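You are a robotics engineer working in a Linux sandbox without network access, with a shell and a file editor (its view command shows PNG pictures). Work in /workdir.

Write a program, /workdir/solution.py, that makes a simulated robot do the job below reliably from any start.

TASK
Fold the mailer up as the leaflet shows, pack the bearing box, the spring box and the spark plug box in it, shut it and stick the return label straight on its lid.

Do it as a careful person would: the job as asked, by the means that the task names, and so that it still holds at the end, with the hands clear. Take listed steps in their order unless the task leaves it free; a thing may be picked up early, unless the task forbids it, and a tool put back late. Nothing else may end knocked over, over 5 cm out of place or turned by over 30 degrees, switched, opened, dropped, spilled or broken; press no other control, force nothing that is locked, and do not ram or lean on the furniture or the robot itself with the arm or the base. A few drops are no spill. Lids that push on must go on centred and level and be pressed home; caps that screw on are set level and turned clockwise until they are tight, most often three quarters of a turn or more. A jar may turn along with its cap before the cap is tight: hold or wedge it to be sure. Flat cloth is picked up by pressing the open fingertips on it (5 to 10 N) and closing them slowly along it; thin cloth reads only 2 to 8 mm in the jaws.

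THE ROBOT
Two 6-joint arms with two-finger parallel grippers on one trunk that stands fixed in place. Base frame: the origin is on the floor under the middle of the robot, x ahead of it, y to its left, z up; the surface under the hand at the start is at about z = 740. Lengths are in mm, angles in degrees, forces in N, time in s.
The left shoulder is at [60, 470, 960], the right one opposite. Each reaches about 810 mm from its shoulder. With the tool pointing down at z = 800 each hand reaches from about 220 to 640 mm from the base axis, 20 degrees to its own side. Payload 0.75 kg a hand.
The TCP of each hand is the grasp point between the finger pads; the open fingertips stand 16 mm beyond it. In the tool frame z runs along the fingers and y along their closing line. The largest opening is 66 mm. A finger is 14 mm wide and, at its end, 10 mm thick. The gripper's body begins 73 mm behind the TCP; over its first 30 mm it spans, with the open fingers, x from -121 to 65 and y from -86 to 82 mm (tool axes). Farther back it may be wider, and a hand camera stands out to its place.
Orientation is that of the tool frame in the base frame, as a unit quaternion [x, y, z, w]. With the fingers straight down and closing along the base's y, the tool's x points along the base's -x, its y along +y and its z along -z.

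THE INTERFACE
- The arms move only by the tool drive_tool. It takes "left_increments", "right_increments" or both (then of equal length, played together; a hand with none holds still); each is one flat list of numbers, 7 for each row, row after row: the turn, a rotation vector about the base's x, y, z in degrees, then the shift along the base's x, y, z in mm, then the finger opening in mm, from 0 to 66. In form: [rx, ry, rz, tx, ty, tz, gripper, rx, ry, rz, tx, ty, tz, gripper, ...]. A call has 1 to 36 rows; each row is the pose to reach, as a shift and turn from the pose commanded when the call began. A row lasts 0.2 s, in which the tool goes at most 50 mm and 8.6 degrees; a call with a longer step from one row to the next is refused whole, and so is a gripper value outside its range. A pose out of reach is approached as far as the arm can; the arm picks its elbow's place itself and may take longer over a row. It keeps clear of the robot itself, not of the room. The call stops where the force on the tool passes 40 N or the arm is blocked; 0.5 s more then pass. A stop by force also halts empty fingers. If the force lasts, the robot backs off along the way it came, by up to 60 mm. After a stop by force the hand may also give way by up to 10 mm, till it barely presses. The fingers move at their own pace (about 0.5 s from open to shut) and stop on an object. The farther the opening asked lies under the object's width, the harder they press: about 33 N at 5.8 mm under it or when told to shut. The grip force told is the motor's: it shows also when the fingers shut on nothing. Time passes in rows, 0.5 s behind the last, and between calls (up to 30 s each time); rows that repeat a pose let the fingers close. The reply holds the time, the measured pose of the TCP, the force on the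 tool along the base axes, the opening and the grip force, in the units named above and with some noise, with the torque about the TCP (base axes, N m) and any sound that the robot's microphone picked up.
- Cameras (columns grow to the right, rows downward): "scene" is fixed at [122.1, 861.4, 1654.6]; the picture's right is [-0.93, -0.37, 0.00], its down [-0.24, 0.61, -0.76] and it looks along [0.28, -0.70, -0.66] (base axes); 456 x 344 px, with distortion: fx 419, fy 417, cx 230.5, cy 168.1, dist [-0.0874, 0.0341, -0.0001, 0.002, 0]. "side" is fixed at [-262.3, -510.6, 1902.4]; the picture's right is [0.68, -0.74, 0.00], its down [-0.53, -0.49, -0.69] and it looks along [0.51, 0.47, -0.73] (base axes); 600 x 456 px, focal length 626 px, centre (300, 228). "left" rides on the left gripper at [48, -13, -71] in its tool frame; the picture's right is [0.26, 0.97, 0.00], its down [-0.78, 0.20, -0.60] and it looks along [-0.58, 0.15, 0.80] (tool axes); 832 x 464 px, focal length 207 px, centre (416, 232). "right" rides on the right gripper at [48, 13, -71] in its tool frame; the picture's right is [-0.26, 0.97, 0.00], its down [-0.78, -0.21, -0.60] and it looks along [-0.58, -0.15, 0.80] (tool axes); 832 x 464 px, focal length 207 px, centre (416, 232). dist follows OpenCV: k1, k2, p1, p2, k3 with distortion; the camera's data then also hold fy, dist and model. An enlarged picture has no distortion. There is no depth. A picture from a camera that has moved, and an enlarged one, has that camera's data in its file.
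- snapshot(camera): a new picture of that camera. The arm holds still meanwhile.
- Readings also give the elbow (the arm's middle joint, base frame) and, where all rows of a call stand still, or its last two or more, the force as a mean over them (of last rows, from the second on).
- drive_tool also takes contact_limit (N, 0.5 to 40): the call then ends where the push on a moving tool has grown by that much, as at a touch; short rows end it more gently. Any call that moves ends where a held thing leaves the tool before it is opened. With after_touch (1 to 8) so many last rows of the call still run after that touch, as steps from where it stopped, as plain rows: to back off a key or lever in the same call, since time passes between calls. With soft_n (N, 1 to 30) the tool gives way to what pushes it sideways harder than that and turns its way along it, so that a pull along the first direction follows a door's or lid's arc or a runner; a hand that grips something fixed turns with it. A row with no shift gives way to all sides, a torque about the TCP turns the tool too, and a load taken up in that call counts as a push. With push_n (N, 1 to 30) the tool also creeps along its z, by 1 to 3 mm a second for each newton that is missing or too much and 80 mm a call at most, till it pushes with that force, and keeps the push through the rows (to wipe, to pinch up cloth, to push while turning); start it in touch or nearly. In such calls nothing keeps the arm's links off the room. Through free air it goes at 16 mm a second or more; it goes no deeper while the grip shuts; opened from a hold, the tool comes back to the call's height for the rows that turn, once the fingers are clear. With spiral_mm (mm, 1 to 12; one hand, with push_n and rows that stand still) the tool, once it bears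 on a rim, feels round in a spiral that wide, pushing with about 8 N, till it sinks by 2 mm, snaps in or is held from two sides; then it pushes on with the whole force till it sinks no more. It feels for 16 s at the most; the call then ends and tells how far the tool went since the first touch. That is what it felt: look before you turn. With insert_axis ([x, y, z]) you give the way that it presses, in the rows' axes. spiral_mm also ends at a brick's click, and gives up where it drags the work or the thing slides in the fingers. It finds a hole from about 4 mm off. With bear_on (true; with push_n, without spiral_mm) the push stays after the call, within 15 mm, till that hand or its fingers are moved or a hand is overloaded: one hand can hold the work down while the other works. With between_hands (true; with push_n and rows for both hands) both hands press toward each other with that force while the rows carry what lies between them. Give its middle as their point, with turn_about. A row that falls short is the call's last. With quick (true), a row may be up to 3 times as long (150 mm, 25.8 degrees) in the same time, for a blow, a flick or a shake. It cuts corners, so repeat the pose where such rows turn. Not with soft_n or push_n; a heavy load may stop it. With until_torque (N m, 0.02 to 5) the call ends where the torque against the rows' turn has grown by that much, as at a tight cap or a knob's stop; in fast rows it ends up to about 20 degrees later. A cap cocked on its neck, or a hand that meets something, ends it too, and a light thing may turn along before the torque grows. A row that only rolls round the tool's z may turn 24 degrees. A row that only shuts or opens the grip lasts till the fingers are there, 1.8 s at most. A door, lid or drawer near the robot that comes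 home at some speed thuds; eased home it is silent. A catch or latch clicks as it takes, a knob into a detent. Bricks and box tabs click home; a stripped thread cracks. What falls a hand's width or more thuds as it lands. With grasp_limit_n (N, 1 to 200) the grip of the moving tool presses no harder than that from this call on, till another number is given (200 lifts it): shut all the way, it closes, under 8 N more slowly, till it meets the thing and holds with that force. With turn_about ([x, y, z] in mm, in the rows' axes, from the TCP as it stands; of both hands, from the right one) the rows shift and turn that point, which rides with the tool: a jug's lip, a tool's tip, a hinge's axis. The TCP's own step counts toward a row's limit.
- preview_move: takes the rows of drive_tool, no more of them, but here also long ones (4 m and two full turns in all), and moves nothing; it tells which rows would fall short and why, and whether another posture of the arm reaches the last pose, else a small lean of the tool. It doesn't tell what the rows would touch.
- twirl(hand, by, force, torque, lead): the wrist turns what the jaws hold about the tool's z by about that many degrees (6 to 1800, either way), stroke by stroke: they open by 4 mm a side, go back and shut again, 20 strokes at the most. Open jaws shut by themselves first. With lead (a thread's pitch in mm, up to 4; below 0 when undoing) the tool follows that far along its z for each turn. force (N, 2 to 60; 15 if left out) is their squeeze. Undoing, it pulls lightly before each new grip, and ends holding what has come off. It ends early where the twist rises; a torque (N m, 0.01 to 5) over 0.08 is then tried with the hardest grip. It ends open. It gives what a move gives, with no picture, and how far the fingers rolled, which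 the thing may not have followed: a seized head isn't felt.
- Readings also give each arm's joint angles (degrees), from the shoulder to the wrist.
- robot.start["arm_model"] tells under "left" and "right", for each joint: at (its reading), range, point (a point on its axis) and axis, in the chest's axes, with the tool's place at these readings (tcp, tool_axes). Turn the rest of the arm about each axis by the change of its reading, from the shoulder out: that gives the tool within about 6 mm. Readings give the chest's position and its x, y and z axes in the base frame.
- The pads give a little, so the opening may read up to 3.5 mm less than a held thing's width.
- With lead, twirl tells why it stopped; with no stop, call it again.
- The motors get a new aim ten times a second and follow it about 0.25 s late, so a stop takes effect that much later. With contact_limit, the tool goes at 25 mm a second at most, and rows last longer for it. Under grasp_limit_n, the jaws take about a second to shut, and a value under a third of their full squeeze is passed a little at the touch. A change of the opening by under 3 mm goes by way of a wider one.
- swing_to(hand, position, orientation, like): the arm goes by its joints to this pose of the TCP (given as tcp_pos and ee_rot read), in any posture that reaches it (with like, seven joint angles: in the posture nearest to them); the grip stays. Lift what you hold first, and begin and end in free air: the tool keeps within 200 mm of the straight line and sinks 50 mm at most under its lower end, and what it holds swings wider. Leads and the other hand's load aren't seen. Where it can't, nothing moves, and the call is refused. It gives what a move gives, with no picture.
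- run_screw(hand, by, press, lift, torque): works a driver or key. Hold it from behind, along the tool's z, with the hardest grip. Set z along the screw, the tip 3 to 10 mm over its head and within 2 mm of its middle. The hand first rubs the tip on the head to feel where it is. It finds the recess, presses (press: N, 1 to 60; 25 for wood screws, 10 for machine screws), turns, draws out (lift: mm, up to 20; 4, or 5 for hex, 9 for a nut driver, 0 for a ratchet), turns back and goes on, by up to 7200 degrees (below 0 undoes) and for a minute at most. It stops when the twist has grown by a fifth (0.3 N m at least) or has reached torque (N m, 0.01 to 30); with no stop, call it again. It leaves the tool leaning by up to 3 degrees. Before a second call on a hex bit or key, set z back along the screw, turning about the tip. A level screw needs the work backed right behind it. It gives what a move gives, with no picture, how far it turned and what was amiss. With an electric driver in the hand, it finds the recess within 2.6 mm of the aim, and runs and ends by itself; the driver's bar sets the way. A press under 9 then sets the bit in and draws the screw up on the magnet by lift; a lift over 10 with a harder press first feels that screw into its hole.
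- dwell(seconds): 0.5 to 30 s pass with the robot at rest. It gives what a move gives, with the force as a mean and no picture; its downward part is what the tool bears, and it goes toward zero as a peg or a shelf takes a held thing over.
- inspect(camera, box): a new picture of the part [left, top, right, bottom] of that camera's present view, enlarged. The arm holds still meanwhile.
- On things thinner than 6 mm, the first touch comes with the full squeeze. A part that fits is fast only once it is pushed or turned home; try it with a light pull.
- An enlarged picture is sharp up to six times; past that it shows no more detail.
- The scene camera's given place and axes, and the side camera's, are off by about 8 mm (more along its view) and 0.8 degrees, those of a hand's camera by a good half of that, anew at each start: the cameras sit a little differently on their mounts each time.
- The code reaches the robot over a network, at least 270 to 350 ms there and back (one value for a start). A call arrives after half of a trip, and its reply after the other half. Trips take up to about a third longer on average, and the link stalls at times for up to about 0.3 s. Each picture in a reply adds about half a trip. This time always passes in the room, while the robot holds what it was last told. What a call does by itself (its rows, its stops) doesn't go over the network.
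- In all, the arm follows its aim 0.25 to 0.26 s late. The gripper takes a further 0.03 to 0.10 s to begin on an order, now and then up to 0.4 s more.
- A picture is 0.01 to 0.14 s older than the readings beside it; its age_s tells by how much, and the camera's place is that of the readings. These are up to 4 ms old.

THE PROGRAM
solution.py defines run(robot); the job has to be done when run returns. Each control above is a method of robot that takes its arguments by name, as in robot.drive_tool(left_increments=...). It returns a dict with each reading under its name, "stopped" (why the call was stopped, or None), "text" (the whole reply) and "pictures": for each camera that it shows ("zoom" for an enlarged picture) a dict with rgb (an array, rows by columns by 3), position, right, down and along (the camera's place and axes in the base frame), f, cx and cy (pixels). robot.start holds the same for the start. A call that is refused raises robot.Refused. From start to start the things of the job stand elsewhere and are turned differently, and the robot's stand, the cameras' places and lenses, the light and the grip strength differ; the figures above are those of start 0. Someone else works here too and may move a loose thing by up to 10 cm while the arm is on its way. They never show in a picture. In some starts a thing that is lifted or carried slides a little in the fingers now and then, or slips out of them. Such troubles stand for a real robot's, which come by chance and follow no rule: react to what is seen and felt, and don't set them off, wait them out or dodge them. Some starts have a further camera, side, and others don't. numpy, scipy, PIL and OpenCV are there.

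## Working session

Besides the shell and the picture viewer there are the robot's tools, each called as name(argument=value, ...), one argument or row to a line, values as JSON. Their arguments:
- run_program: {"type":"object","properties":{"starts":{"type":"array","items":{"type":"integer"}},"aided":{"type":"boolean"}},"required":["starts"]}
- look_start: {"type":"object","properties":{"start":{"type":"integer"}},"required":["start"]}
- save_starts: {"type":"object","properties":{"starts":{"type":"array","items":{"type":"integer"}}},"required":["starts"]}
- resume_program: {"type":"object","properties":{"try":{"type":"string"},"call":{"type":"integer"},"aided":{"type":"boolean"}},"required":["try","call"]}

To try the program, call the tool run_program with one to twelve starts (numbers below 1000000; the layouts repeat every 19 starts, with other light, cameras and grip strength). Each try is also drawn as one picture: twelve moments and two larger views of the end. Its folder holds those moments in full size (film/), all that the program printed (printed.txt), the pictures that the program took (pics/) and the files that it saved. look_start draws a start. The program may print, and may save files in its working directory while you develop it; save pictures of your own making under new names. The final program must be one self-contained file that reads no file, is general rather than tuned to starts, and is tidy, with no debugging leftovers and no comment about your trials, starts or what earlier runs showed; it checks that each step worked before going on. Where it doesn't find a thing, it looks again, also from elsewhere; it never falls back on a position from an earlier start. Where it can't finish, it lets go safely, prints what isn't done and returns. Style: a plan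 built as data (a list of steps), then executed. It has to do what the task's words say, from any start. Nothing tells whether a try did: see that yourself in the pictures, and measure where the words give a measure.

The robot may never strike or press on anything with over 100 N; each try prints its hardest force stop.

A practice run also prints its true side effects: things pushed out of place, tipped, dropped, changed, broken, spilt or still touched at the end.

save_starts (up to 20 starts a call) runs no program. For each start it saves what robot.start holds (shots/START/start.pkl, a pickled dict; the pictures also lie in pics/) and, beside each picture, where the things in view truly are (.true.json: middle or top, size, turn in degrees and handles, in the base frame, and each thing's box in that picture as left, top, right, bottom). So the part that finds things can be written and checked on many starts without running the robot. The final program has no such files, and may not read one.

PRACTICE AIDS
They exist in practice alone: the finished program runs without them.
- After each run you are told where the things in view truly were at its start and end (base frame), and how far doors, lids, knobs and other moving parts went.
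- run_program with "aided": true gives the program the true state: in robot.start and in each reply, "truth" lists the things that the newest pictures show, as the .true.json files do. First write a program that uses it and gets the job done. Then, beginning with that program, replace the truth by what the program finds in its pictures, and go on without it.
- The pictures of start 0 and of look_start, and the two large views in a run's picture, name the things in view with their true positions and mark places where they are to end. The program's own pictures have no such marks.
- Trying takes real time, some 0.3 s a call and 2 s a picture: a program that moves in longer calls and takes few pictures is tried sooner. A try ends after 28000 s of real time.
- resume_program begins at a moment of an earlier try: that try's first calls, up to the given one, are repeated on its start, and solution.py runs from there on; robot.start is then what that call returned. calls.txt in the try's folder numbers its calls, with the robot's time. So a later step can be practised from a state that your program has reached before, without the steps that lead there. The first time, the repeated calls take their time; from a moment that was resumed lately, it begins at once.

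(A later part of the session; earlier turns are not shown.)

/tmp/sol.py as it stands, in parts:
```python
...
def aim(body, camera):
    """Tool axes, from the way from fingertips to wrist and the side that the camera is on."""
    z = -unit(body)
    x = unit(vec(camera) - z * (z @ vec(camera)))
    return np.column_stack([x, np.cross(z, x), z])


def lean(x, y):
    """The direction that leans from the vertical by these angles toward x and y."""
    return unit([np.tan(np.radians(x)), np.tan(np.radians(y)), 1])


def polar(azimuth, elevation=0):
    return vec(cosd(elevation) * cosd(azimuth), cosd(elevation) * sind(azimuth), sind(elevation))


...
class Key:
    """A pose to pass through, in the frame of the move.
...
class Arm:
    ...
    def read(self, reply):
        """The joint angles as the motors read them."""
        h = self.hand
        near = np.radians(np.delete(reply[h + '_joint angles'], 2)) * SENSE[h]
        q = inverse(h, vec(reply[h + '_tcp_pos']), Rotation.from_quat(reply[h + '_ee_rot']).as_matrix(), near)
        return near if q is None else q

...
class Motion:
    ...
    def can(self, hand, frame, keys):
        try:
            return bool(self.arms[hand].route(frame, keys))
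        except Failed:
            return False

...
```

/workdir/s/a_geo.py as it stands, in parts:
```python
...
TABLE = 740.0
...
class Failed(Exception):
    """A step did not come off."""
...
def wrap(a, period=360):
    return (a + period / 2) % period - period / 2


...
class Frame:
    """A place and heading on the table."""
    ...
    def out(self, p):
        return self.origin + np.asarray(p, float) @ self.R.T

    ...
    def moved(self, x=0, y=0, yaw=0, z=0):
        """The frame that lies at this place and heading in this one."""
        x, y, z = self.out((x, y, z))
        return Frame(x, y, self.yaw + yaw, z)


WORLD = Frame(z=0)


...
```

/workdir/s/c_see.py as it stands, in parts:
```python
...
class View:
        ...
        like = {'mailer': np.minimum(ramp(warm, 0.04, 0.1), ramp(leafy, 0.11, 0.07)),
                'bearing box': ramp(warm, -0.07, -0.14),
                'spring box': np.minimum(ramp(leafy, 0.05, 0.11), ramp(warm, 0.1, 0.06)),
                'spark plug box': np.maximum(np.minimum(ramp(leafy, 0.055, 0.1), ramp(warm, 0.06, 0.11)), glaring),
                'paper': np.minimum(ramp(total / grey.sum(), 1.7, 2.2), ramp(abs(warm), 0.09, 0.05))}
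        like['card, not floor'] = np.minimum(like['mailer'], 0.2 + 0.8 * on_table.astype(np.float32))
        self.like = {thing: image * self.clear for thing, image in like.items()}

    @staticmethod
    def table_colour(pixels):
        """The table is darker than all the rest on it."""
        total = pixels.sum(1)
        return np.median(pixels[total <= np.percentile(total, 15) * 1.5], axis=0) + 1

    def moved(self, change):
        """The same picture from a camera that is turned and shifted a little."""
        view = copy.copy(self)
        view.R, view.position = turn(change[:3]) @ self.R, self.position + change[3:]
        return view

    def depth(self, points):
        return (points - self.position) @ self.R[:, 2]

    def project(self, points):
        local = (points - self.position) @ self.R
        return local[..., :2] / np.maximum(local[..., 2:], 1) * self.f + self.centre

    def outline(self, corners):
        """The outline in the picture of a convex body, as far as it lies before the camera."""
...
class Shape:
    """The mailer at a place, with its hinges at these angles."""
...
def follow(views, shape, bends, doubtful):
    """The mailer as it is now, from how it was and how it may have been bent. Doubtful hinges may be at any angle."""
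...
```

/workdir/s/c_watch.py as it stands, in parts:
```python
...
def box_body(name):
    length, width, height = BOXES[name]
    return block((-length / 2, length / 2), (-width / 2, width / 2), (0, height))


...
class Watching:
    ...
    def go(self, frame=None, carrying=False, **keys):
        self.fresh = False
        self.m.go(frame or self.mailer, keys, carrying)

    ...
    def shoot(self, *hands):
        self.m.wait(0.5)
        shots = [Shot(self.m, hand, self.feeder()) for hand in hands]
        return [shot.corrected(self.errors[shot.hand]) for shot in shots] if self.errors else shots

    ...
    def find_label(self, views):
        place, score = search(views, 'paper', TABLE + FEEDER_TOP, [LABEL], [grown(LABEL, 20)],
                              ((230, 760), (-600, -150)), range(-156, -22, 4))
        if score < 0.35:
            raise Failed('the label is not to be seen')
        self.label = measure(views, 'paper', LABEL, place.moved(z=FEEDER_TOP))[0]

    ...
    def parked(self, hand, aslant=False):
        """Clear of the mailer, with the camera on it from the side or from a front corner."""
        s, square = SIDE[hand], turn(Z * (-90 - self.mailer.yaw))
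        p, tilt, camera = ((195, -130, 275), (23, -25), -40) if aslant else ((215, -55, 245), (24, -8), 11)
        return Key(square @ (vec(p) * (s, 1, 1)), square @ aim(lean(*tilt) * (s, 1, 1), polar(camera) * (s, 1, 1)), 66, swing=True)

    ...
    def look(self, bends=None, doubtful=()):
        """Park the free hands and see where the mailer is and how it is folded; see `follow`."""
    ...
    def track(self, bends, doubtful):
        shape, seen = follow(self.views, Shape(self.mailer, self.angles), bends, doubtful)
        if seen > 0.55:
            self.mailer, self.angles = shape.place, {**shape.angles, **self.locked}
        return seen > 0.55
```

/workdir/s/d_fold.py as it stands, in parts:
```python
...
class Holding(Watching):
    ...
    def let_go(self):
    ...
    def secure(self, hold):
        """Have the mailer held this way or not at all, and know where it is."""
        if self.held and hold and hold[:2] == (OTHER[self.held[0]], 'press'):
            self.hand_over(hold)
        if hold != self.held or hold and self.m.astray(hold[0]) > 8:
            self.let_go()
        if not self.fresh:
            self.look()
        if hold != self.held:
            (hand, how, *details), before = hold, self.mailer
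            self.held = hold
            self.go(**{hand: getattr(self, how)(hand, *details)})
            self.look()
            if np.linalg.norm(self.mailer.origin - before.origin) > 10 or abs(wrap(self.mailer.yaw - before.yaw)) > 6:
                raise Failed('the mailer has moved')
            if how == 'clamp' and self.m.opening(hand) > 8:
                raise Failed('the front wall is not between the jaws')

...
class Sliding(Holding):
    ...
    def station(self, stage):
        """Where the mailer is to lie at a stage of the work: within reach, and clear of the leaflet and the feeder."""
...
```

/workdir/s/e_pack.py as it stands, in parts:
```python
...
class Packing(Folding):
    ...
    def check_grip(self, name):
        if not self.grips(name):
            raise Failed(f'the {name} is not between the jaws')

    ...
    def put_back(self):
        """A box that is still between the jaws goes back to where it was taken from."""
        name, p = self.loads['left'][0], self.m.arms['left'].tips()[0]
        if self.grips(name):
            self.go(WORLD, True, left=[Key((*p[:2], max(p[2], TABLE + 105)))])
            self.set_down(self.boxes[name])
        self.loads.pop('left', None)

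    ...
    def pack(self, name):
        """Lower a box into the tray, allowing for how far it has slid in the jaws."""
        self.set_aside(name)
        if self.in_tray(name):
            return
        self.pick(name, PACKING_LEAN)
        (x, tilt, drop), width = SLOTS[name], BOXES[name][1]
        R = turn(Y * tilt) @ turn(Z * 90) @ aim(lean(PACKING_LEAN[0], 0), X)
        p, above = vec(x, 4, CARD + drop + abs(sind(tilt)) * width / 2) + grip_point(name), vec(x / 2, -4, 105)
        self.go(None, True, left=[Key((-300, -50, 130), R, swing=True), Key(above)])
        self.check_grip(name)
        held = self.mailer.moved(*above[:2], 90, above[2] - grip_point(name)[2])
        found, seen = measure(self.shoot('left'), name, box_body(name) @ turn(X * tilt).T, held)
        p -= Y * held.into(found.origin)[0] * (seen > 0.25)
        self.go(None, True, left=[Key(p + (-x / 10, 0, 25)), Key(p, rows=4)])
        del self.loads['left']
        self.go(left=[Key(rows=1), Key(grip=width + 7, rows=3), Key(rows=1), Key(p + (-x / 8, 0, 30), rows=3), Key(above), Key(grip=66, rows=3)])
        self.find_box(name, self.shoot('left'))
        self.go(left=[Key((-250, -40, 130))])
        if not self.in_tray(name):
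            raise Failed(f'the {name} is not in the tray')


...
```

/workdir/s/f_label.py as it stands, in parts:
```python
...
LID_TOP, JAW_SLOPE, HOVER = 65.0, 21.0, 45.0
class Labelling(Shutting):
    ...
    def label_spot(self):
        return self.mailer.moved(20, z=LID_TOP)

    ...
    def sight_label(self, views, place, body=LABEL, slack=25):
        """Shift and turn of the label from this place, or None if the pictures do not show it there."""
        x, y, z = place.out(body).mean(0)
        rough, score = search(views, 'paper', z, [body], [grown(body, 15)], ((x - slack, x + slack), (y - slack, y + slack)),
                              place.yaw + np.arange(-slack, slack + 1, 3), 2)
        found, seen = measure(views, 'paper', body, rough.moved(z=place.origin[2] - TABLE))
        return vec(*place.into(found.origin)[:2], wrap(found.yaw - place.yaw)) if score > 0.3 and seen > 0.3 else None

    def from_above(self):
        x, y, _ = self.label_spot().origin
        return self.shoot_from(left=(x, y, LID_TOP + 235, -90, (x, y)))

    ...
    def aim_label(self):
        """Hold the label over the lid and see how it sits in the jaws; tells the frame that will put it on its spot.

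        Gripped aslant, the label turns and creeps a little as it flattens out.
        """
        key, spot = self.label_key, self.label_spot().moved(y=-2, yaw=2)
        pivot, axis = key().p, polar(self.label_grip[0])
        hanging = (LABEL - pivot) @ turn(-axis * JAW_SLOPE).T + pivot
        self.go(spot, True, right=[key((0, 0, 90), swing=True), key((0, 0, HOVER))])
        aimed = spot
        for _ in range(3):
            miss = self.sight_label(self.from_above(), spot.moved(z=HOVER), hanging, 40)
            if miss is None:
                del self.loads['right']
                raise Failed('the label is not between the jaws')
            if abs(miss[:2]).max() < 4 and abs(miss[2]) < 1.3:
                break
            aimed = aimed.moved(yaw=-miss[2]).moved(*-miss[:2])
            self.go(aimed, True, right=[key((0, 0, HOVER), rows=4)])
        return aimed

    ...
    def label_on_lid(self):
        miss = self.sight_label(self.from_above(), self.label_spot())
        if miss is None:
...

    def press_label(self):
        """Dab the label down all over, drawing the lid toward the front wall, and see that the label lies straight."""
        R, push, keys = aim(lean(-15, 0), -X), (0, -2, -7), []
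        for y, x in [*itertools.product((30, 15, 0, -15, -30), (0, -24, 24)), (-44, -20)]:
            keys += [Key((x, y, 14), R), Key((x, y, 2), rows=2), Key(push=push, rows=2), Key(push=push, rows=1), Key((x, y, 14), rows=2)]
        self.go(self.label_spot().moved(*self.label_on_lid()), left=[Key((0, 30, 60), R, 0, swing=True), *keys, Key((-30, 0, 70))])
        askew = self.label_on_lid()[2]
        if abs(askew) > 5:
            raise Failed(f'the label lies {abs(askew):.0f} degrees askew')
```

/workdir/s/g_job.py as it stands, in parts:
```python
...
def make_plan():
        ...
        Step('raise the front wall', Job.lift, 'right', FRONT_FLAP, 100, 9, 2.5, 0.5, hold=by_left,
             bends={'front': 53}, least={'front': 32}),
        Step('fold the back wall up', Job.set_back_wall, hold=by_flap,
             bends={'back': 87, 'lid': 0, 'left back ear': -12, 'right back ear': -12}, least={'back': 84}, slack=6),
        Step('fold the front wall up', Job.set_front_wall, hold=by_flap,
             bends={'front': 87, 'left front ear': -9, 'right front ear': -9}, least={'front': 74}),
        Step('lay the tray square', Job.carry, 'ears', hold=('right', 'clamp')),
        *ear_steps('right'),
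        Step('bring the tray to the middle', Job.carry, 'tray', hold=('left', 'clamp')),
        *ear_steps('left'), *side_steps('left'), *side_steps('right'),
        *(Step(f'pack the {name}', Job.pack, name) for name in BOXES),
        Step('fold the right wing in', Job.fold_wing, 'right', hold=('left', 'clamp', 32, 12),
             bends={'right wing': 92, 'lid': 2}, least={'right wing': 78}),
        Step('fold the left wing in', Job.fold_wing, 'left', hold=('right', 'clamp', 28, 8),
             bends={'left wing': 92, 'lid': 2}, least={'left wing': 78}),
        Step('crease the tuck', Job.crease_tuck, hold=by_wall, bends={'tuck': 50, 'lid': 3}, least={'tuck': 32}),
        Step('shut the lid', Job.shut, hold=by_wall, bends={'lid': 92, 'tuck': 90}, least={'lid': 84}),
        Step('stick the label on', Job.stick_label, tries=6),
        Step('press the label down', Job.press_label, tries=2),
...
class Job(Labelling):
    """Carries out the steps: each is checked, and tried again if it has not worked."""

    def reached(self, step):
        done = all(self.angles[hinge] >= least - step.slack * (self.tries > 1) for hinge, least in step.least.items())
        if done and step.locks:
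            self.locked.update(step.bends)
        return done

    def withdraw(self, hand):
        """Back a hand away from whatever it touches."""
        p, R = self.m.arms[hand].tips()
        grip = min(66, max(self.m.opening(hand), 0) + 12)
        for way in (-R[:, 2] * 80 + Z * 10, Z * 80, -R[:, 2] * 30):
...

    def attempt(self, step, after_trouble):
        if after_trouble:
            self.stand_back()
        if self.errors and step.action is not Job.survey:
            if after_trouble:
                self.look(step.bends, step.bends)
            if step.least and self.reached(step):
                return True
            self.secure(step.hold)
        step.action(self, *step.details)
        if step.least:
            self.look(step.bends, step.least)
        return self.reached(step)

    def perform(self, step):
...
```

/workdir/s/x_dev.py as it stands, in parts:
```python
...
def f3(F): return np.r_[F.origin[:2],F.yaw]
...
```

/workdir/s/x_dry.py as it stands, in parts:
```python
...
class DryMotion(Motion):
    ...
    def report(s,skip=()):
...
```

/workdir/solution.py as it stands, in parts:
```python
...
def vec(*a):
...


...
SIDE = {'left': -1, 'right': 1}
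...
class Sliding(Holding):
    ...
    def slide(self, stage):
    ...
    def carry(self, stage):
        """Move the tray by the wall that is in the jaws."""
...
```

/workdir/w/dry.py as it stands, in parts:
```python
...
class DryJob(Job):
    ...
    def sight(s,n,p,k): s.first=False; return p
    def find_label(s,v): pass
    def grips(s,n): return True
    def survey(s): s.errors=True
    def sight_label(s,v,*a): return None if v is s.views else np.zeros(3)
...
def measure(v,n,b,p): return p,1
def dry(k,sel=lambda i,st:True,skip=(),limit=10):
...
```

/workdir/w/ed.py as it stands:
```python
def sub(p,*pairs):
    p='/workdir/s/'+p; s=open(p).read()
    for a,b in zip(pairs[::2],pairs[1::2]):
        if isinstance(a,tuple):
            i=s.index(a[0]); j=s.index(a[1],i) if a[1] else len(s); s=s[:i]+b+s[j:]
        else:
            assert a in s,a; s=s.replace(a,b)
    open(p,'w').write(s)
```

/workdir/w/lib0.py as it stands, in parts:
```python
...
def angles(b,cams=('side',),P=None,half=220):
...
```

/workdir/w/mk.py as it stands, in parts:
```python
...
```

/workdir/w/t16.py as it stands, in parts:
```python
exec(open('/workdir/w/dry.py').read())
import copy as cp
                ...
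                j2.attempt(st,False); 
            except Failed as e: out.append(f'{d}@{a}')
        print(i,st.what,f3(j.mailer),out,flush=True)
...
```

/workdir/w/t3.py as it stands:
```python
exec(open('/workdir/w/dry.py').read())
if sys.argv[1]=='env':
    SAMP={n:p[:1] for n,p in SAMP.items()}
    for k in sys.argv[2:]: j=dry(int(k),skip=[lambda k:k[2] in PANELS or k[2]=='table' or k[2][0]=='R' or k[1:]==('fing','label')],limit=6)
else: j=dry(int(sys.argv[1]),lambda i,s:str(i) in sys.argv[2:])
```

```bash
cd /workdir; cat > /tmp/e.py <<'E'
exec(open('w/ed.py').read())
sub('a_geo.py','''        return Frame(x, y, self.yaw + yaw, z)
''','''        return Frame(x, y, self.yaw + yaw, z)

    def near(self, other, shift, spin):
        return np.linalg.norm(self.origin - other.origin) < shift and abs(wrap(self.yaw - other.yaw)) < spin
''')
sub('c_watch.py','''        return seen > 0.55
''','''        return seen > 0.55

    def check_mailer(self, views):
        """Make sure that the mailer still lies where it did; where these pictures leave a doubt, look for it."""
        before = self.mailer
        shape, seen = follow(views, Shape(before, self.angles), {}, ())
        if seen < 0.55 or not shape.place.near(before, 8, 3):
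            self.look()
            if not self.mailer.near(before, 8, 3):
                raise Failed('the mailer has moved')
''')
sub('d_fold.py','''if np.linalg.norm(self.mailer.origin - before.origin) > 10 or abs(wrap(self.mailer.yaw - before.yaw)) > 6:''','''if not self.mailer.near(before, 10, 6):''')
sub('e_pack.py','''            self.go(WORLD, True, left=[Key((*p[:2], max(p[2], TABLE + 105)))])
''','''            self.go(WORLD, True, left=[Key((p[0], y, max(p[2], TABLE + 105))) for y in (p[1], max(p[1], 320))])
''','''        self.go(None, True, left=[Key((-300, -50, 130), R, swing=True), Key(above)])
        self.check_grip(name)
''','''        self.go(None, True, left=[Key((-300, -50, 130), R, swing=True)], right=[self.parked('right')])
        self.check_mailer(self.shoot('right'))
        self.go(None, True, left=[Key(above)])
        views = self.shoot('left', 'right')
        self.check_mailer(views[1:])
        self.check_grip(name)
''','''measure(self.shoot('left'), name, box_body(name) @''','''measure(views[:1], name, box_body(name) @''')
sub('f_label.py','''            miss = self.sight_label(self.from_above(), spot.moved(z=HOVER), hanging, 40)
''','''            views = self.from_above()
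            self.check_mailer(views)
            miss = self.sight_label(views, spot.moved(z=HOVER), hanging, 40)
''')
sub('g_job.py','''    """Carries out the steps: each is checked, and tried again if it has not worked."""

''','''    """Carries out the steps: each is checked, and tried again if it has not worked."""

    laying = None

''','''    def attempt(self, step, after_trouble):
''','''    def keep_in_place(self, step):
        """If the open mailer has been moved far from where it was last laid, lay it there again."""
        if step.action in (Job.slide, Job.carry):
            self.laying = step
        elif self.laying and self.angles['lid'] < 45 and not self.mailer.near(self.station(*self.laying.details), 40, 15):
            self.attempt(self.laying, False)

    def attempt(self, step, after_trouble):
''','''            self.secure(step.hold)
        step.action''','''            self.keep_in_place(step)
            self.secure(step.hold)
        step.action''','''Job.pack, name) for''','''Job.pack, name, tries=6) for''')
E
python3 /tmp/e.py
python3 - <<'E'
s=open('/workdir/w/dry.py').read()
s=s.replace("    def find_label(s,v): pass\n","    def find_label(s,v): pass\n    def check_mailer(s,v): pass\n")
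open('/workdir/w/dry.py','w').write(s)
s=open('/workdir/w/t16.py').read()
s=s.replace("except Failed as e: out.append(f'{d}@{a}')","except Failed as e: out.append(f'{d}@{a} {str(e)[4:]}')")
open('/workdir/w/t16.py','w').write(s)
E
(timeout 560 python3 w/t16.py 0 28 29 31 32 33 35 36 > /tmp/d1.txt 2>&1 & timeout 560 python3 w/t16.py 0 5 8 10 13 17 > /tmp/d3.txt 2>&1; wait); cat /tmp/d[13].txt
```

```text
28 pack the bearing box [370.  20. -92.] []
29 pack the spring box [370.  20. -92.] []
31 fold the right wing in [370.  20. -92.] []
32 fold the left wing in [370.  20. -92.] []
33 crease the tuck [370.  20. -92.] []
35 stick the label on [370.  20. -92.] ['100@270 left hand cannot reach [356. -74. 944.]', '100@315 left hand cannot reach [427. -45. 944.]']
36 press the label down [370.  20. -92.] ['50@315 left hand cannot go straight to [434. -60. 819.]', '100@0 left hand cannot reach [499.  -1. 865.]', '100@270 left hand cannot reach [356. -74. 944.]', '100@315 left hand cannot reach [427. -45. 944.]']
5 lift the lid end [355.4  48.4 -69.3] []
8 lift the front edge [355.4  48.4 -69.3] ['100@180 wo spots of the blank are in reach']
10 fold the back wall up [355.4  48.4 -69.3] ['100@180 wo spots of the blank are in reach']
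13 fold the right front ear in [370.  20. -92.] []
17 fold the left front ear in [370.  20. -92.] []
```

```bash
cd /workdir; cat > /tmp/e.py <<'E'
exec(open('w/ed.py').read())
sub('f_label.py','''left=(x, y, LID_TOP + 235, -90, (x, y)))''','''left=(min(x, 400), max(y, -10), LID_TOP + 235, -90, (x, y)))''',
'''    def press_label(self):
        """Dab the label down all over, drawing the lid toward the front wall, and see that the label lies straight."""
        R, push, keys = aim(lean(-15, 0), -X), (0, -2, -7), []
        for y, x in [*itertools.product((30, 15, 0, -15, -30), (0, -24, 24)), (-44, -20)]:
            keys += [Key((x, y, 14), R), Key((x, y, 2), rows=2), Key(push=push, rows=2), Key(push=push, rows=1), Key((x, y, 14), rows=2)]
        self.go(self.label_spot().moved(*self.label_on_lid()), left=[Key((0, 30, 60), R, 0, swing=True), *keys, Key((-30, 0, 70))])
''','''    @staticmethod
    def dabs(*tilt):
        """Dab the label down all over, drawing the lid toward the front wall."""
        push, keys = (0, -2, -7), [Key((0, 30, 60), aim(lean(*tilt), -X), 0, swing=True)]
        for y, x in [*itertools.product((30, 15, 0, -15, -30), (0, -24, 24)), (-44, -20)]:
            keys += [Key((x, y, 14)), Key((x, y, 2), rows=2), Key(push=push, rows=2), Key(push=push, rows=1), Key((x, y, 14), rows=2)]
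        return [*keys, Key((-30, 0, 70))]

    def press_label(self):
        """Press the label down, with the hand leaning more where it is far off, and see that it lies straight."""
        place, keys = self.label_spot().moved(*self.label_on_lid()), self.dabs(-15, 0)
        self.go(place, left=keys if self.m.can('left', place, keys) else self.dabs(-32, -15))
''')
E
python3 /tmp/e.py
(timeout 560 python3 w/t16.py 0 35 36 > /tmp/d1.txt 2>&1 & timeout 560 python3 w/t16.py 13 35 36 > /tmp/d3.txt 2>&1; wait); cat /tmp/d[13].txt
cat > w/t20.py <<'E'
# clearance of re-laying the tray / putting a box back
exec(open('/workdir/w/dry.py').read())
import copy as cp
k=int(sys.argv[1]); steps=list(map(int,sys.argv[2:]))
j=DryJob(k); plan=make_plan(); j.m.limit=-99
for i,st in enumerate(plan):
    if i==0: j.errors=True; continue
    st.tries=1; j.step=st
    if i in steps:
        for a in range(0,360,90):
            j2=cp.deepcopy(j); j2.m.shots=[]; j2.m.robot=Rb; j2.let_go(); j2.look()
            j2.mailer=Frame(*(j2.mailer.origin+polar(a)*90)[:2],j2.mailer.yaw); j2.fresh=False; j2.m.limit=8; j2.step=j2.laying
            j2.boxes={n:b for n,b in j2.boxes.items() if b.origin[1]>250}
            try: j2.keep_in_place(st); j2.let_go()
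            except Failed as e: print('FAILED',e)
            print(i,a,j2.m.report([lambda k:k[1:]==('fing','front')]),flush=True)
    j.perform(st); j.m.shots=[]
E
timeout 500 python3 w/t20.py 0 24 28 32 33
```

```text
35 stick the label on [370.  20. -92.] []
36 press the label down [370.  20. -92.] []
35 stick the label on [370.  65. -92.] []
36 press the label down [370.  65. -92.] []
24 0 
24 90 
24 180 l.fing/platform=-2#3@36 l.rail/platform=7#3@38
24 270 
28 0 
28 90 
28 180 l.fing/platform=-2#3@36 l.rail/platform=7#3@38
28 270 
32 0 
32 90 
32 180 l.fing/platform=-2#3@36 l.rail/platform=7#3@38
32 270 
33 0 l.rail/lwing=-13#3@46
33 90 l.rail/lwing=-13#3@42
33 180 l.rail/lwing=-13#8@0 l.fing/platform=-2#3@36 l.rail/platform=7#3@38
33 270 l.rail/lwing=-13#3@38
```

```bash
cd /workdir; cat > /tmp/e.py <<'E'
exec(open('w/ed.py').read())
sub('g_job.py',"""Job.carry, 'tray', hold=('left', 'clamp'))""","""Job.carry, 'tray', hold=('left', 'clamp', 32, 12))""")
E
python3 /tmp/e.py; (timeout 500 python3 w/t20.py 0 17 24 28 32 33 > /tmp/d1.txt 2>&1 & timeout 500 python3 w/t3.py 13 16 28 29 30 > /tmp/d2.txt 2>&1; wait); cat /tmp/d[12].txt; sed -n 1,200p s/x_dev.py | grep -n "experiment"
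```

```text
17 0 
17 90 
17 180 l.fing/platform=2#3@46
17 270 
24 0 
24 90 
24 180 l.fing/platform=2#3@46
24 270 
28 0 
28 90 
28 180 l.fing/platform=2#3@46
28 270 
32 0 
32 90 
32 180 l.fing/platform=2#3@46
32 270 
33 0 l.rail/lwing=8#10@6
33 90 l.rail/lwing=8#10@8
33 180 l.fing/platform=2#3@46 l.rail/lwing=8#10@6
33 270 l.rail/lwing=8#3@48
13 16 bring the tray to the middle | l.fing/front=-5#72@0
13 28 pack the bearing box | l.fing/front=-5#136@0 l.fing/linner=5#145@4 l.fing/ltop=5#145@4 l.fing/lfront ear=9#145@4
13 29 pack the spring box | l.fing/rtop=4#155@4 l.fing/rinner=4#155@4 l.fing/rfront ear=8#155@4
13 30 pack the spark plug box | l.fing/bearing=-1#165@4 l.fing/spring=0#165@4
13 time 1461 drags 1 staged 1 [[355, 70], [355, 70], [370, 110], [370, 65]]
94:    if 'experiment' in globals(): j.i=FROM; return experiment(j,plan)
```

```bash
cd /workdir; cat > w/inj.py <<'E'

# ---- dev: really displace the mailer, keep the old belief
_K=int(re.findall(r'\d+',os.getcwd())[-1])%12
PACKAT=[28,29,30][_K%3]
PACKOFF=[(95,270),(95,315),(95,0),(95,45),(95,90),(60,135),(50,180),(60,225),(60,270),(30,300),(70,0),(20,90)][_K]
SECOND=_K in(0,2,4,8,9,11)
LABOFF=[(60,0),(90,270),(50,180),(90,315),(60,90),(90,0),(70,225),(30,45),(15,270),(60,135),(80,270),(50,315)][_K]
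FLATOFF={1:(60,90),4:(60,45),7:(70,270),10:(40,180)}.get(_K)
_perform,_pick,_peel,_check,_station=Job.perform,Job.pick,Job.peel_label,Job.check_mailer,Job.station
def shifted(F,off,spin=0): return Frame(*(F.origin+polar(off[1])*off[0])[:2],F.yaw+spin)
def perform(s,st):
    s.stale=None; s.skip=False
    if s.i==5 and FLATOFF:
        old=s.mailer; s.station=lambda stage: shifted(old,FLATOFF)
        try: s.slide('back')
        except Failed as e: print('INJ fail',e)
        del s.station; print('INJ flat',f3(old),f3(s.mailer)); s.mailer=old; s.fresh=True
    if s.i==PACKAT:
        s.secure(None); old=s.mailer; s.station=lambda stage: shifted(old,PACKOFF,(_K%5-2)*5)
        try: s.secure(('left','clamp',32,12) if PACKOFF[1]<200 else ('right','clamp')); s.carry('tray')
        except Failed as e: print('INJ fail',e)
        del s.station; s.secure(None); print('INJ pack',s.i,f3(old),f3(s.mailer),SECOND); s.mailer=old; s.fresh=True; s.skip=SECOND
    if s.i==35:
        s.secure(None); old=s.mailer; h='right' if LABOFF[1]>200 else 'left'; way=polar(LABOFF[1]); p=old.out((0,0,67)); R=aim(vec(-.35,-SIDE[h]*.4,1),-X); pull=way*5-Z*10
        try: s.go(WORLD,**{h:[Key(p+Z*70,R,0,swing=True),Key(p+Z*10),Key(p,rows=2),Key(p,push=-Z*10,rows=3),Key(push=pull,rows=2),Key(p+way*LABOFF[0],push=pull,rows=LABOFF[0]//5),Key(rows=3),Key(p+way*LABOFF[0]+Z*70)]})
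        except Failed as e: print('INJ fail',e)
        s.look(); print('INJ label',f3(old),f3(s.mailer)); s.mailer=old; s.fresh=True
    _perform(s,st)
def check_mailer(s,v):
    if s.skip: s.skip=False; return
    _check(s,v)
Job.perform=perform; Job.check_mailer=check_mailer
E
python3 w/mk.py -1 99 0; cat w/inj.py >> solution.py; python3 -c "
import ast;ast.parse(open('/workdir/solution.py').read())"
```

```text
(no output)
```

run_program(
  starts=[120,121,122,123,124,125,126,127,128,129,130,131],
  aided=true,
)

```text
start 120: the program ran to its end; ended at 2259 s after 736 calls; force stops 0; side effects: none; picture: runs/077_start120/film.png
truly, at the start (base frame, mm): mailer middle [350.0, 54.0, 741.0], turned -74.0 degrees; bearing box middle [527.0, 412.0, 749.0], turned 84.0 degrees; mailer inside top [354.0, 55.0, 743.0], turned -74.0 degrees; spring box middle [377.0, 371.0, 749.0], turned 9.0 degrees; spark plug box middle [436.0, 281.0, 751.0], turned -114.0 degrees; return label middle [469.0, -239.0, 815.0], turned -91.0 degrees; mailer front wall middle [266.0, 29.0, 741.0], turned to 0.0 degrees (shut 90.0, open 0.0); mailer right front ear middle [303.0, -91.0, 741.0], turned to -0.0 degrees (shut 90.0, open 0.0); mailer right outer wall middle [389.0, -76.0, 741.0], turned to -0.0 degrees (shut 90.0, open 0.0); mailer right wall top middle [398.0, -109.0, 741.0], turned to 0.0 degrees (shut 90.0, open 0.0); mailer right inner wall middle [408.0, -142.0, 741.0], turned to 0.0 degrees (shut 90.0, open 0.0); mailer back wall middle [435.0, 79.0, 741.0], turned to -0.0 degrees (shut 90.0, open 0.0); mailer right back ear middle [469.0, -42.0, 741.0], turned to 0.0 degrees (shut 90.0, open 0.0); mailer left front ear middle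 [232.0, 149.0, 741.0], turned to -0.0 degrees (shut 90.0, open 0.0); mailer left outer wall middle [312.0, 183.0, 741.0], turned to -0.0 degrees (shut 90.0, open 0.0); mailer left inner wall middle [293.0, 250.0, 741.0], turned to 0.0 degrees (shut 90.0, open 0.0)
truly, at the end (base frame, mm): return label middle [417.0, 53.0, 804.0], turned -100.0 degrees; mailer left wall top middle [439.0, 176.0, 804.0], turned to 91.3 degrees (shut 90.0, open 0.0); label feeder middle [512.0, -240.0, 777.0], turned -91.0 degrees; mailer left outer wall middle [439.0, 179.0, 773.0], turned to 89.5 degrees (shut 90.0, open 0.0); mailer left lid wing middle [442.0, 166.0, 779.0], turned to 92.7 degrees (shut 90.0, open 0.0); mailer left inner wall middle [438.0, 172.0, 773.0], turned to 88.0 degrees (shut 90.0, open 0.0); mailer lid middle [426.0, 76.0, 802.0], turned to 94.9 degrees (shut 90.0, open 0.0); mailer front wall middle [366.0, 87.0, 773.0], turned to 89.1 degrees (shut 90.0, open 0.0); mailer tuck flap middle [371.0, 86.0, 772.0], turned to 84.3 degrees (shut 90.0, open 0.0); mailer back wall middle [479.0, 67.0, 773.0], turned to 87.5 degrees (shut 90.0, open 0.0); mailer right wall top middle [405.0, -22.0, 804.0], turned to 92.6 degrees (shut 90.0, open 0.0); mailer right outer wall middle [405.0, -25.0, 773.0], turned to 89.6 degrees (shut 90.0, open 0.0); mailer right inner wall middle [406.0, -18.0, 773.0], turned to 86.8 degrees (shut 90.0, open 0.0); mailer right lid wing middle [412.0, -11.0, 779.0], turned to 97.7 degrees (shut 90.0, open 0.0); mailer leaflet middle [749.0, 119.0, 873.0], turned -98.0 degrees
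truly, parts that move: mailer front wall turns from 90 (shut) to 0 (open) degrees: 0 at the start, 0 to 145.9 on the way, 89.1 at the end; mailer right front ear turns from 90 (shut) to 0 (open) degrees: -0 at the start, -21.9 to 152.1 on the way, 89.5 at the end; mailer right outer wall turns from 90 (shut) to 0 (open) degrees: -0 at the start, -0 to 90.4 on the way, 89.6 at the end; mailer right wall top turns from 90 (shut) to 0 (open) degrees: 0 at the start, -0.3 to 99.7 on the way, 92.6 at the end; mailer right inner wall turns from 90 (shut) to 0 (open) degrees: 0 at the start, 0 to 99.7 on the way, 86.8 at the end; mailer back wall turns from 90 (shut) to 0 (open) degrees: -0 at the start, -0 to 148.8 on the way, 87.5 at the end; mailer right back ear turns from 90 (shut) to 0 (open) degrees: 0 at the start, -30.7 to 152.2 on the way, 89.5 at the end; mailer left front ear turns from 90 (shut) to 0 (open) degrees: -0 at the start, -8.8 to 152.2 on the way, 89.5 at the end
INJ pack 28 [367.9  79.1 -91.7] [ 368.4  -15.9 -102.1] True
1378 s, pack the bearing box: the mailer has moved
28 pack the bearing box tries 2
INJ label [369.6  80.1 -91.6] [418.9  79.5 -99.4]
2113 s, stick the label on: the mailer has moved
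35 stick the label on tries 2
END front=95 back=85 lid=98 tuck=78 lo=90 li=90 lfe=90 lbe=90 lw=92 ro=90 ri=90 rfe=90 rbe=90 rw=95

start 121: the program ran to its end; ended at 2217 s after 754 calls; force stops 0; side effects: none; picture: runs/077_start121/film.png
truly, at the start (base frame, mm): mailer middle [341.0, -58.0, 741.0], turned -72.0 degrees; bearing box middle [378.0, 351.0, 749.0], turned 80.0 degrees; mailer inside top [345.0, -56.0, 743.0], turned -72.0 degrees; spring box middle [603.0, 205.0, 749.0], turned -155.0 degrees; spark plug box middle [318.0, 221.0, 751.0], turned 16.0 degrees; return label middle [500.0, -309.0, 815.0], turned -90.0 degrees; mailer front wall middle [258.0, -85.0, 741.0], turned to 0.0 degrees (shut 90.0, open 0.0); mailer left front ear middle [219.0, 34.0, 741.0], turned to -0.0 degrees (shut 90.0, open 0.0); mailer right front ear middle [298.0, -203.0, 741.0], turned to -0.0 degrees (shut 90.0, open 0.0); mailer left outer wall middle [298.0, 71.0, 741.0], turned to -0.0 degrees (shut 90.0, open 0.0); mailer back wall middle [425.0, -30.0, 741.0], turned to -0.0 degrees (shut 90.0, open 0.0); mailer right outer wall middle [384.0, -186.0, 741.0], turned to -0.0 degrees (shut 90.0, open 0.0); mailer left inner wall middle [276.0, 136.0, 741.0], turned to 0.0 degrees (shut 90.0, open 0.0); mailer left wall top middle [287.0, 104.0, 741.0], turned to 0.0 degrees (shut 90.0, open 0.0); mailer left back ear middle [384.0, 88.0, 741.0], turned to 0.0 degrees (shut 90.0, open 0.0); mailer right wall top middle [395.0, -219.0, 741.0], turned to 0.0 degrees (shut 90.0, open 0.0)
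truly, at the end (base frame, mm): return label middle [370.0, -92.0, 804.0], turned -90.0 degrees; label feeder middle [543.0, -309.0, 777.0], turned -90.0 degrees; mailer right wall top middle [371.0, -172.0, 804.0], turned to 92.2 degrees (shut 90.0, open 0.0); mailer right outer wall middle [371.0, -176.0, 773.0], turned to 89.6 degrees (shut 90.0, open 0.0); mailer right lid wing middle [372.0, -160.0, 779.0], turned to 100.1 degrees (shut 90.0, open 0.0); mailer right inner wall middle [371.0, -168.0, 773.0], turned to 87.1 degrees (shut 90.0, open 0.0); mailer lid middle [373.0, -72.0, 802.0], turned to 91.2 degrees (shut 90.0, open 0.0); mailer back wall middle [429.0, -73.0, 773.0], turned to 91.2 degrees (shut 90.0, open 0.0); mailer left wall top middle [375.0, 28.0, 804.0], turned to 90.8 degrees (shut 90.0, open 0.0); mailer tuck flap middle [319.0, -71.0, 772.0], turned to 88.4 degrees (shut 90.0, open 0.0); mailer front wall middle [316.0, -71.0, 773.0], turned to 89.0 degrees (shut 90.0, open 0.0); mailer left outer wall middle [375.0, 31.0, 773.0], turned to 89.6 degrees (shut 90.0, open 0.0); mailer left inner wall middle [375.0, 24.0, 773.0], turned to 88.5 degrees (shut 90.0, open 0.0)
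truly, parts that move: mailer front wall turns from 90 (shut) to 0 (open) degrees: 0 at the start, 0 to 146.6 on the way, 89 at the end; mailer left front ear turns from 90 (shut) to 0 (open) degrees: -0 at the start, -23.7 to 152.2 on the way, 89.5 at the end; mailer right front ear turns from 90 (shut) to 0 (open) degrees: -0 at the start, -23.7 to 152.1 on the way, 89.5 at the end; mailer left outer wall turns from 90 (shut) to 0 (open) degrees: -0 at the start, -0 to 90.5 on the way, 89.6 at the end; mailer back wall turns from 90 (shut) to 0 (open) degrees: -0 at the start, -0 to 147.4 on the way, 91.2 at the end; mailer right outer wall turns from 90 (shut) to 0 (open) degrees: -0 at the start, -0 to 90.5 on the way, 89.6 at the end; mailer left inner wall turns from 90 (shut) to 0 (open) degrees: 0 at the start, 0 to 100.1 on the way, 88.5 at the end; mailer left wall top turns from 90 (shut) to 0 (open) degrees: 0 at the start, -0.1 to 99 on the way, 90.8 at the end
INJ flat [358.3  47.4 290.9] [364.3 102.5 291.2]
289 s, lift the lid end: the mailer has moved
5 lift the lid end tries 2
INJ pack 29 [367.4  20.4 -91.6] [434.5 -47.3 -96.7] False
1480 s, pack the spring box: the mailer has moved
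29 pack the spring box tries 2
INJ label [369.4  19.7 -91.7] [371.  -66.1 -91.4]
2078 s, stick the label on: the mailer has moved
35 stick the label on tries 2
END front=89 back=91 lid=93 tuck=85 lo=90 li=90 lfe=90 lbe=90 lw=91 ro=90 ri=90 rfe=90 rbe=90 rw=96

start 122: the program ran to its end; ended at 2214 s after 723 calls; force stops 0; side effects: none; picture: runs/077_start122/film.png
truly, at the start (base frame, mm): mailer middle [330.0, 39.0, 741.0], turned -86.0 degrees; bearing box middle [405.0, 373.0, 749.0], turned -7.0 degrees; mailer inside top [334.0, 39.0, 743.0], turned -86.0 degrees; spring box middle [446.0, 529.0, 749.0], turned 154.0 degrees; spark plug box middle [295.0, 346.0, 751.0], turned 39.0 degrees; return label middle [451.0, -312.0, 815.0], turned -82.0 degrees; mailer right outer wall middle [341.0, -96.0, 741.0], turned to -0.0 degrees (shut 90.0, open 0.0); mailer right back ear middle [426.0, -79.0, 741.0], turned to 0.0 degrees (shut 90.0, open 0.0); mailer right wall top middle [343.0, -131.0, 741.0], turned to 0.0 degrees (shut 90.0, open 0.0); mailer back wall middle [418.0, 46.0, 741.0], turned to -0.0 degrees (shut 90.0, open 0.0); mailer right front ear middle [253.0, -92.0, 741.0], turned to -0.0 degrees (shut 90.0, open 0.0); mailer front wall middle [243.0, 32.0, 741.0], turned to -0.0 degrees (shut 90.0, open 0.0); mailer right inner wall middle [346.0, -165.0, 741.0], turned to 0.0 degrees (shut 90.0, open 0.0); mailer right lid wing middle [513.0, -63.0, 741.0], turned to 0.0 degrees (shut 90.0, open 0.0); mailer lid middle [504.0, 52.0, 741.0], turned to -0.0 degrees (shut 90.0, open 0.0); mailer left outer wall middle [320.0, 173.0, 741.0], turned to -0.0 degrees (shut 90.0, open 0.0)
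truly, at the end (base frame, mm): return label middle [322.0, 9.0, 804.0], turned -90.0 degrees; label feeder middle [493.0, -307.0, 777.0], turned -82.0 degrees; mailer left wall top middle [322.0, 130.0, 805.0], turned to 89.4 degrees (shut 90.0, open 0.0); mailer left outer wall middle [322.0, 134.0, 773.0], turned to 89.6 degrees (shut 90.0, open 0.0); mailer left inner wall middle [322.0, 126.0, 774.0], turned to 90.0 degrees (shut 90.0, open 0.0); mailer right wall top middle [323.0, -70.0, 805.0], turned to 86.3 degrees (shut 90.0, open 0.0); mailer right outer wall middle [323.0, -74.0, 773.0], turned to 89.6 degrees (shut 90.0, open 0.0); mailer right inner wall middle [323.0, -66.0, 774.0], turned to 93.1 degrees (shut 90.0, open 0.0); mailer right lid wing middle [323.0, -60.0, 779.0], turned to 95.3 degrees (shut 90.0, open 0.0); mailer lid middle [323.0, 30.0, 802.0], turned to 91.2 degrees (shut 90.0, open 0.0); mailer back wall middle [378.0, 30.0, 773.0], turned to 91.2 degrees (shut 90.0, open 0.0)
truly, parts that move: mailer right outer wall turns from 90 (shut) to 0 (open) degrees: -0 at the start, -0 to 90.4 on the way, 89.6 at the end; mailer right back ear turns from 90 (shut) to 0 (open) degrees: 0 at the start, -22.5 to 142 on the way, 89.5 at the end; mailer right wall top turns from 90 (shut) to 0 (open) degrees: 0 at the start, -0.2 to 99.6 on the way, 86.3 at the end; mailer back wall turns from 90 (shut) to 0 (open) degrees: -0 at the start, -0 to 145.9 on the way, 91.2 at the end; mailer right front ear turns from 90 (shut) to 0 (open) degrees: -0 at the start, -20.8 to 152.2 on the way, 89.5 at the end; mailer front wall turns from 90 (shut) to 0 (open) degrees: -0 at the start, -0 to 145.5 on the way, 89.1 at the end; mailer right inner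 wall turns from 90 (shut) to 0 (open) degrees: 0 at the start, 0 to 99.9 on the way, 93.1 at the end; mailer right lid wing turns from 90 (shut) to 0 (open) degrees: 0 at the start, 0 to 161.3 on the way, 95.3 at the end
333 s, lift the front edge: it does not stay
8 lift the front edge tries 2
1261 s, pack the bearing box: stopped in row 1 (left hand): the held thing left the tool; the commanded pose is now the measured one
28 pack the bearing box tries 2
INJ pack 30 [364.7  26.4 -92.2] [457.2  25.1 -92.1] True
1500 s, pack the spark plug box: stopped in row 5 (left hand): the held thing left the tool; the commanded pose is now the measured one
30 pack the spark plug box tries 2
INJ label [369.3  29.  -91.4] [321.6  27.2 -90.5]
1998 s, stick the label on: the label is not to be seen
2015 s, stick the label on: the label is not to be seen
2032 s, stick the label on: the label is not to be seen
35 stick the label on tries 4
2132 s, press the label down: right hand out of reach, approached as far as the arm can: row 16 (row 16: the arm can't take that pose from this posture; short by 5.0 mm and 3.0 degrees)
36 press the label down tries 2
END front=88 back=91 lid=93 tuck=85 lo=90 li=90 lfe=90 lbe=90 lw=91 ro=90 ri=90 rfe=90 rbe=90 rw=97

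start 123: the program ran to its end; ended at 2130 s after 691 calls; force stops 0; side effects: none; picture: runs/077_start123/film.png
truly, at the start (base frame, mm): mailer middle [279.0, 47.0, 741.0], turned -91.0 degrees; bearing box middle [337.0, 500.0, 749.0], turned 116.0 degrees; mailer inside top [283.0, 47.0, 743.0], turned -91.0 degrees; spring box middle [511.0, 237.0, 749.0], turned -91.0 degrees; spark plug box middle [479.0, 423.0, 751.0], turned 7.0 degrees; return label middle [451.0, -361.0, 815.0], turned -86.0 degrees; mailer right outer wall middle [277.0, -88.0, 741.0], turned to -0.0 degrees (shut 90.0, open 0.0); mailer right back ear middle [364.0, -80.0, 741.0], turned to 0.0 degrees (shut 90.0, open 0.0); mailer right wall top middle [277.0, -123.0, 741.0], turned to 0.0 degrees (shut 90.0, open 0.0); mailer right front ear middle [191.0, -77.0, 741.0], turned to -0.0 degrees (shut 90.0, open 0.0); mailer back wall middle [367.0, 45.0, 741.0], turned to -0.0 degrees (shut 90.0, open 0.0); mailer front wall middle [192.0, 48.0, 741.0], turned to -0.0 degrees (shut 90.0, open 0.0); mailer right inner wall middle [276.0, -157.0, 741.0], turned to 0.0 degrees (shut 90.0, open 0.0); mailer left inner wall middle [283.0, 251.0, 741.0], turned to 0.0 degrees (shut 90.0, open 0.0); mailer right lid wing middle [452.0, -71.0, 741.0], turned to 0.0 degrees (shut 90.0, open 0.0); mailer lid middle [454.0, 44.0, 741.0], turned to -0.0 degrees (shut 90.0, open 0.0)
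truly, at the end (base frame, mm): return label middle [424.0, -69.0, 804.0], turned -88.0 degrees; label feeder middle [494.0, -358.0, 777.0], turned -86.0 degrees; mailer right wall top middle [428.0, -147.0, 804.0], turned to 90.6 degrees (shut 90.0, open 0.0); mailer right outer wall middle [428.0, -151.0, 773.0], turned to 89.6 degrees (shut 90.0, open 0.0); mailer right lid wing middle [428.0, -137.0, 779.0], turned to 94.7 degrees (shut 90.0, open 0.0); mailer right inner wall middle [428.0, -143.0, 773.0], turned to 88.8 degrees (shut 90.0, open 0.0); mailer left wall top middle [426.0, 53.0, 804.0], turned to 91.2 degrees (shut 90.0, open 0.0); mailer lid middle [427.0, -47.0, 802.0], turned to 91.2 degrees (shut 90.0, open 0.0); mailer left outer wall middle [426.0, 56.0, 773.0], turned to 89.6 degrees (shut 90.0, open 0.0); mailer left inner wall middle [426.0, 49.0, 773.0], turned to 88.2 degrees (shut 90.0, open 0.0); mailer back wall middle [483.0, -47.0, 773.0], turned to 91.2 degrees (shut 90.0, open 0.0); mailer front wall middle [370.0, -48.0, 773.0], turned to 89.0 degrees (shut 90.0, open 0.0); mailer tuck flap middle [373.0, -48.0, 772.0], turned to 88.4 degrees (shut 90.0, open 0.0)
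truly, parts that move: mailer right outer wall turns from 90 (shut) to 0 (open) degrees: -0 at the start, -0 to 90.4 on the way, 89.6 at the end; mailer right back ear turns from 90 (shut) to 0 (open) degrees: 0 at the start, -30.3 to 149.5 on the way, 89.5 at the end; mailer right wall top turns from 90 (shut) to 0 (open) degrees: 0 at the start, -0.3 to 99.6 on the way, 90.6 at the end; mailer right front ear turns from 90 (shut) to 0 (open) degrees: -0 at the start, -27.5 to 152.5 on the way, 89.5 at the end; mailer back wall turns from 90 (shut) to 0 (open) degrees: -0 at the start, -0 to 148.7 on the way, 91.2 at the end; mailer front wall turns from 90 (shut) to 0 (open) degrees: -0 at the start, -0 to 147.8 on the way, 89 at the end; mailer right inner wall turns from 90 (shut) to 0 (open) degrees: 0 at the start, 0 to 99.8 on the way, 88.8 at the end; mailer left inner wall turns from 90 (shut) to 0 (open) degrees: 0 at the start, 0 to 100 on the way, 88.2 at the end
INJ pack 28 [366.2  20.1 -92.2] [434.1  85.5 -87.2] False
1329 s, pack the bearing box: the mailer has moved
28 pack the bearing box tries 2
INJ label [366.6  20.3 -90.6] [428.4 -39.1 -89.5]
1988 s, stick the label on: the mailer has moved
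35 stick the label on tries 2
END front=90 back=91 lid=91 tuck=87 lo=90 li=90 lfe=90 lbe=90 lw=92 ro=90 ri=90 rfe=90 rbe=90 rw=94

start 124: the program ran to its end; ended at 2389 s after 783 calls; force stops 0; side effects: none; picture: runs/077_start124/film.png
truly, at the start (base frame, mm): mailer middle [357.0, -96.0, 741.0], turned -59.0 degrees; bearing box middle [501.0, 156.0, 749.0], turned 104.0 degrees; mailer inside top [360.0, -94.0, 743.0], turned -59.0 degrees; spring box middle [437.0, 379.0, 749.0], turned 136.0 degrees; spark plug box middle [444.0, 259.0, 751.0], turned 20.0 degrees; return label middle [602.0, -296.0, 815.0], turned -93.0 degrees; mailer left lid wing middle [447.0, 93.0, 741.0], turned to 0.0 degrees (shut 90.0, open 0.0); mailer front wall middle [282.0, -142.0, 741.0], turned to 0.0 degrees (shut 90.0, open 0.0); mailer left back ear middle [366.0, 56.0, 741.0], turned to 0.0 degrees (shut 90.0, open 0.0); mailer left inner wall middle [251.0, 78.0, 741.0], turned to 0.0 degrees (shut 90.0, open 0.0); mailer right front ear middle [347.0, -248.0, 741.0], turned to -0.0 degrees (shut 90.0, open 0.0); mailer left wall top middle [269.0, 49.0, 741.0], turned to 0.0 degrees (shut 90.0, open 0.0); mailer right outer wall middle [427.0, -212.0, 741.0], turned to -0.0 degrees (shut 90.0, open 0.0); mailer back wall middle [432.0, -51.0, 741.0], turned to -0.0 degrees (shut 90.0, open 0.0); mailer left outer wall middle [287.0, 19.0, 741.0], turned to -0.0 degrees (shut 90.0, open 0.0); mailer left front ear middle [218.0, -34.0, 741.0], turned to -0.0 degrees (shut 90.0, open 0.0)
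truly, at the end (base frame, mm): mailer middle [369.0, 79.0, 741.0], turned -89.0 degrees; return label middle [370.0, 58.0, 804.0], turned -91.0 degrees; mailer left wall top middle [367.0, 179.0, 804.0], turned to 91.5 degrees (shut 90.0, open 0.0); mailer left outer wall middle [367.0, 182.0, 773.0], turned to 89.6 degrees (shut 90.0, open 0.0); mailer left inner wall middle [367.0, 175.0, 773.0], turned to 87.8 degrees (shut 90.0, open 0.0); label feeder middle [645.0, -299.0, 777.0], turned -93.0 degrees; mailer lid middle [369.0, 79.0, 802.0], turned to 91.2 degrees (shut 90.0, open 0.0); mailer back wall middle [425.0, 80.0, 773.0], turned to 91.2 degrees (shut 90.0, open 0.0); mailer tuck flap middle [315.0, 78.0, 772.0], turned to 88.4 degrees (shut 90.0, open 0.0); mailer front wall middle [312.0, 78.0, 773.0], turned to 89.1 degrees (shut 90.0, open 0.0); mailer right wall top middle [371.0, -21.0, 805.0], turned to 87.5 degrees (shut 90.0, open 0.0); mailer right outer wall middle [371.0, -25.0, 773.0], turned to 89.6 degrees (shut 90.0, open 0.0); mailer right inner wall middle [371.0, -18.0, 774.0], turned to 91.9 degrees (shut 90.0, open 0.0); mailer right lid wing middle [371.0, -11.0, 779.0], turned to 95.6 degrees (shut 90.0, open 0.0)
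truly, parts that move: mailer left lid wing turns from 90 (shut) to 0 (open) degrees: 0 at the start, 0 to 155.5 on the way, 92.9 at the end; mailer front wall turns from 90 (shut) to 0 (open) degrees: 0 at the start, 0 to 147.3 on the way, 89.1 at the end; mailer left back ear turns from 90 (shut) to 0 (open) degrees: 0 at the start, -38.9 to 155.9 on the way, 89.5 at the end; mailer left inner wall turns from 90 (shut) to 0 (open) degrees: 0 at the start, -0.5 to 100.3 on the way, 87.8 at the end; mailer right front ear turns from 90 (shut) to 0 (open) degrees: -0 at the start, -25.6 to 152.9 on the way, 89.5 at the end; mailer left wall top turns from 90 (shut) to 0 (open) degrees: 0 at the start, -0.4 to 99.5 on the way, 91.5 at the end; mailer right outer wall turns from 90 (shut) to 0 (open) degrees: -0 at the start, -0 to 90.5 on the way, 89.6 at the end; mailer back wall turns from 90 (shut) to 0 (open) degrees: -0 at the start, -0.1 to 150.7 on the way, 91.2 at the end
INJ flat [358.   44.6 292.6] [396.1  82.1 293.7]
238 s, lift the lid end: the mailer has moved
5 lift the lid end tries 2
553 s, fold the back wall up: it does not stay
10 fold the back wall up tries 2
INJ pack 29 [366.3  21.4 -91.7] [367.4 114.6 -81.5] True
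1526 s, pack the spring box: the mailer has moved
1682 s, pack the spring box: stopped in row 5 (left hand): the held thing left the tool; the commanded pose is now the measured one
29 pack the spring box tries 3
INJ label [371.5  24.4 -88.6] [372.6  81.8 -88.7]
2245 s, stick the label on: the mailer has moved
35 stick the label on tries 2
END front=88 back=92 lid=92 tuck=85 lo=90 li=90 lfe=90 lbe=90 lw=91 ro=90 ri=90 rfe=90 rbe=90 rw=94

start 125: the program ran to its end; ended at 2442 s after 821 calls; force stops 1, the hardest at 40 N; side effects: none; picture: runs/077_start125/film.png
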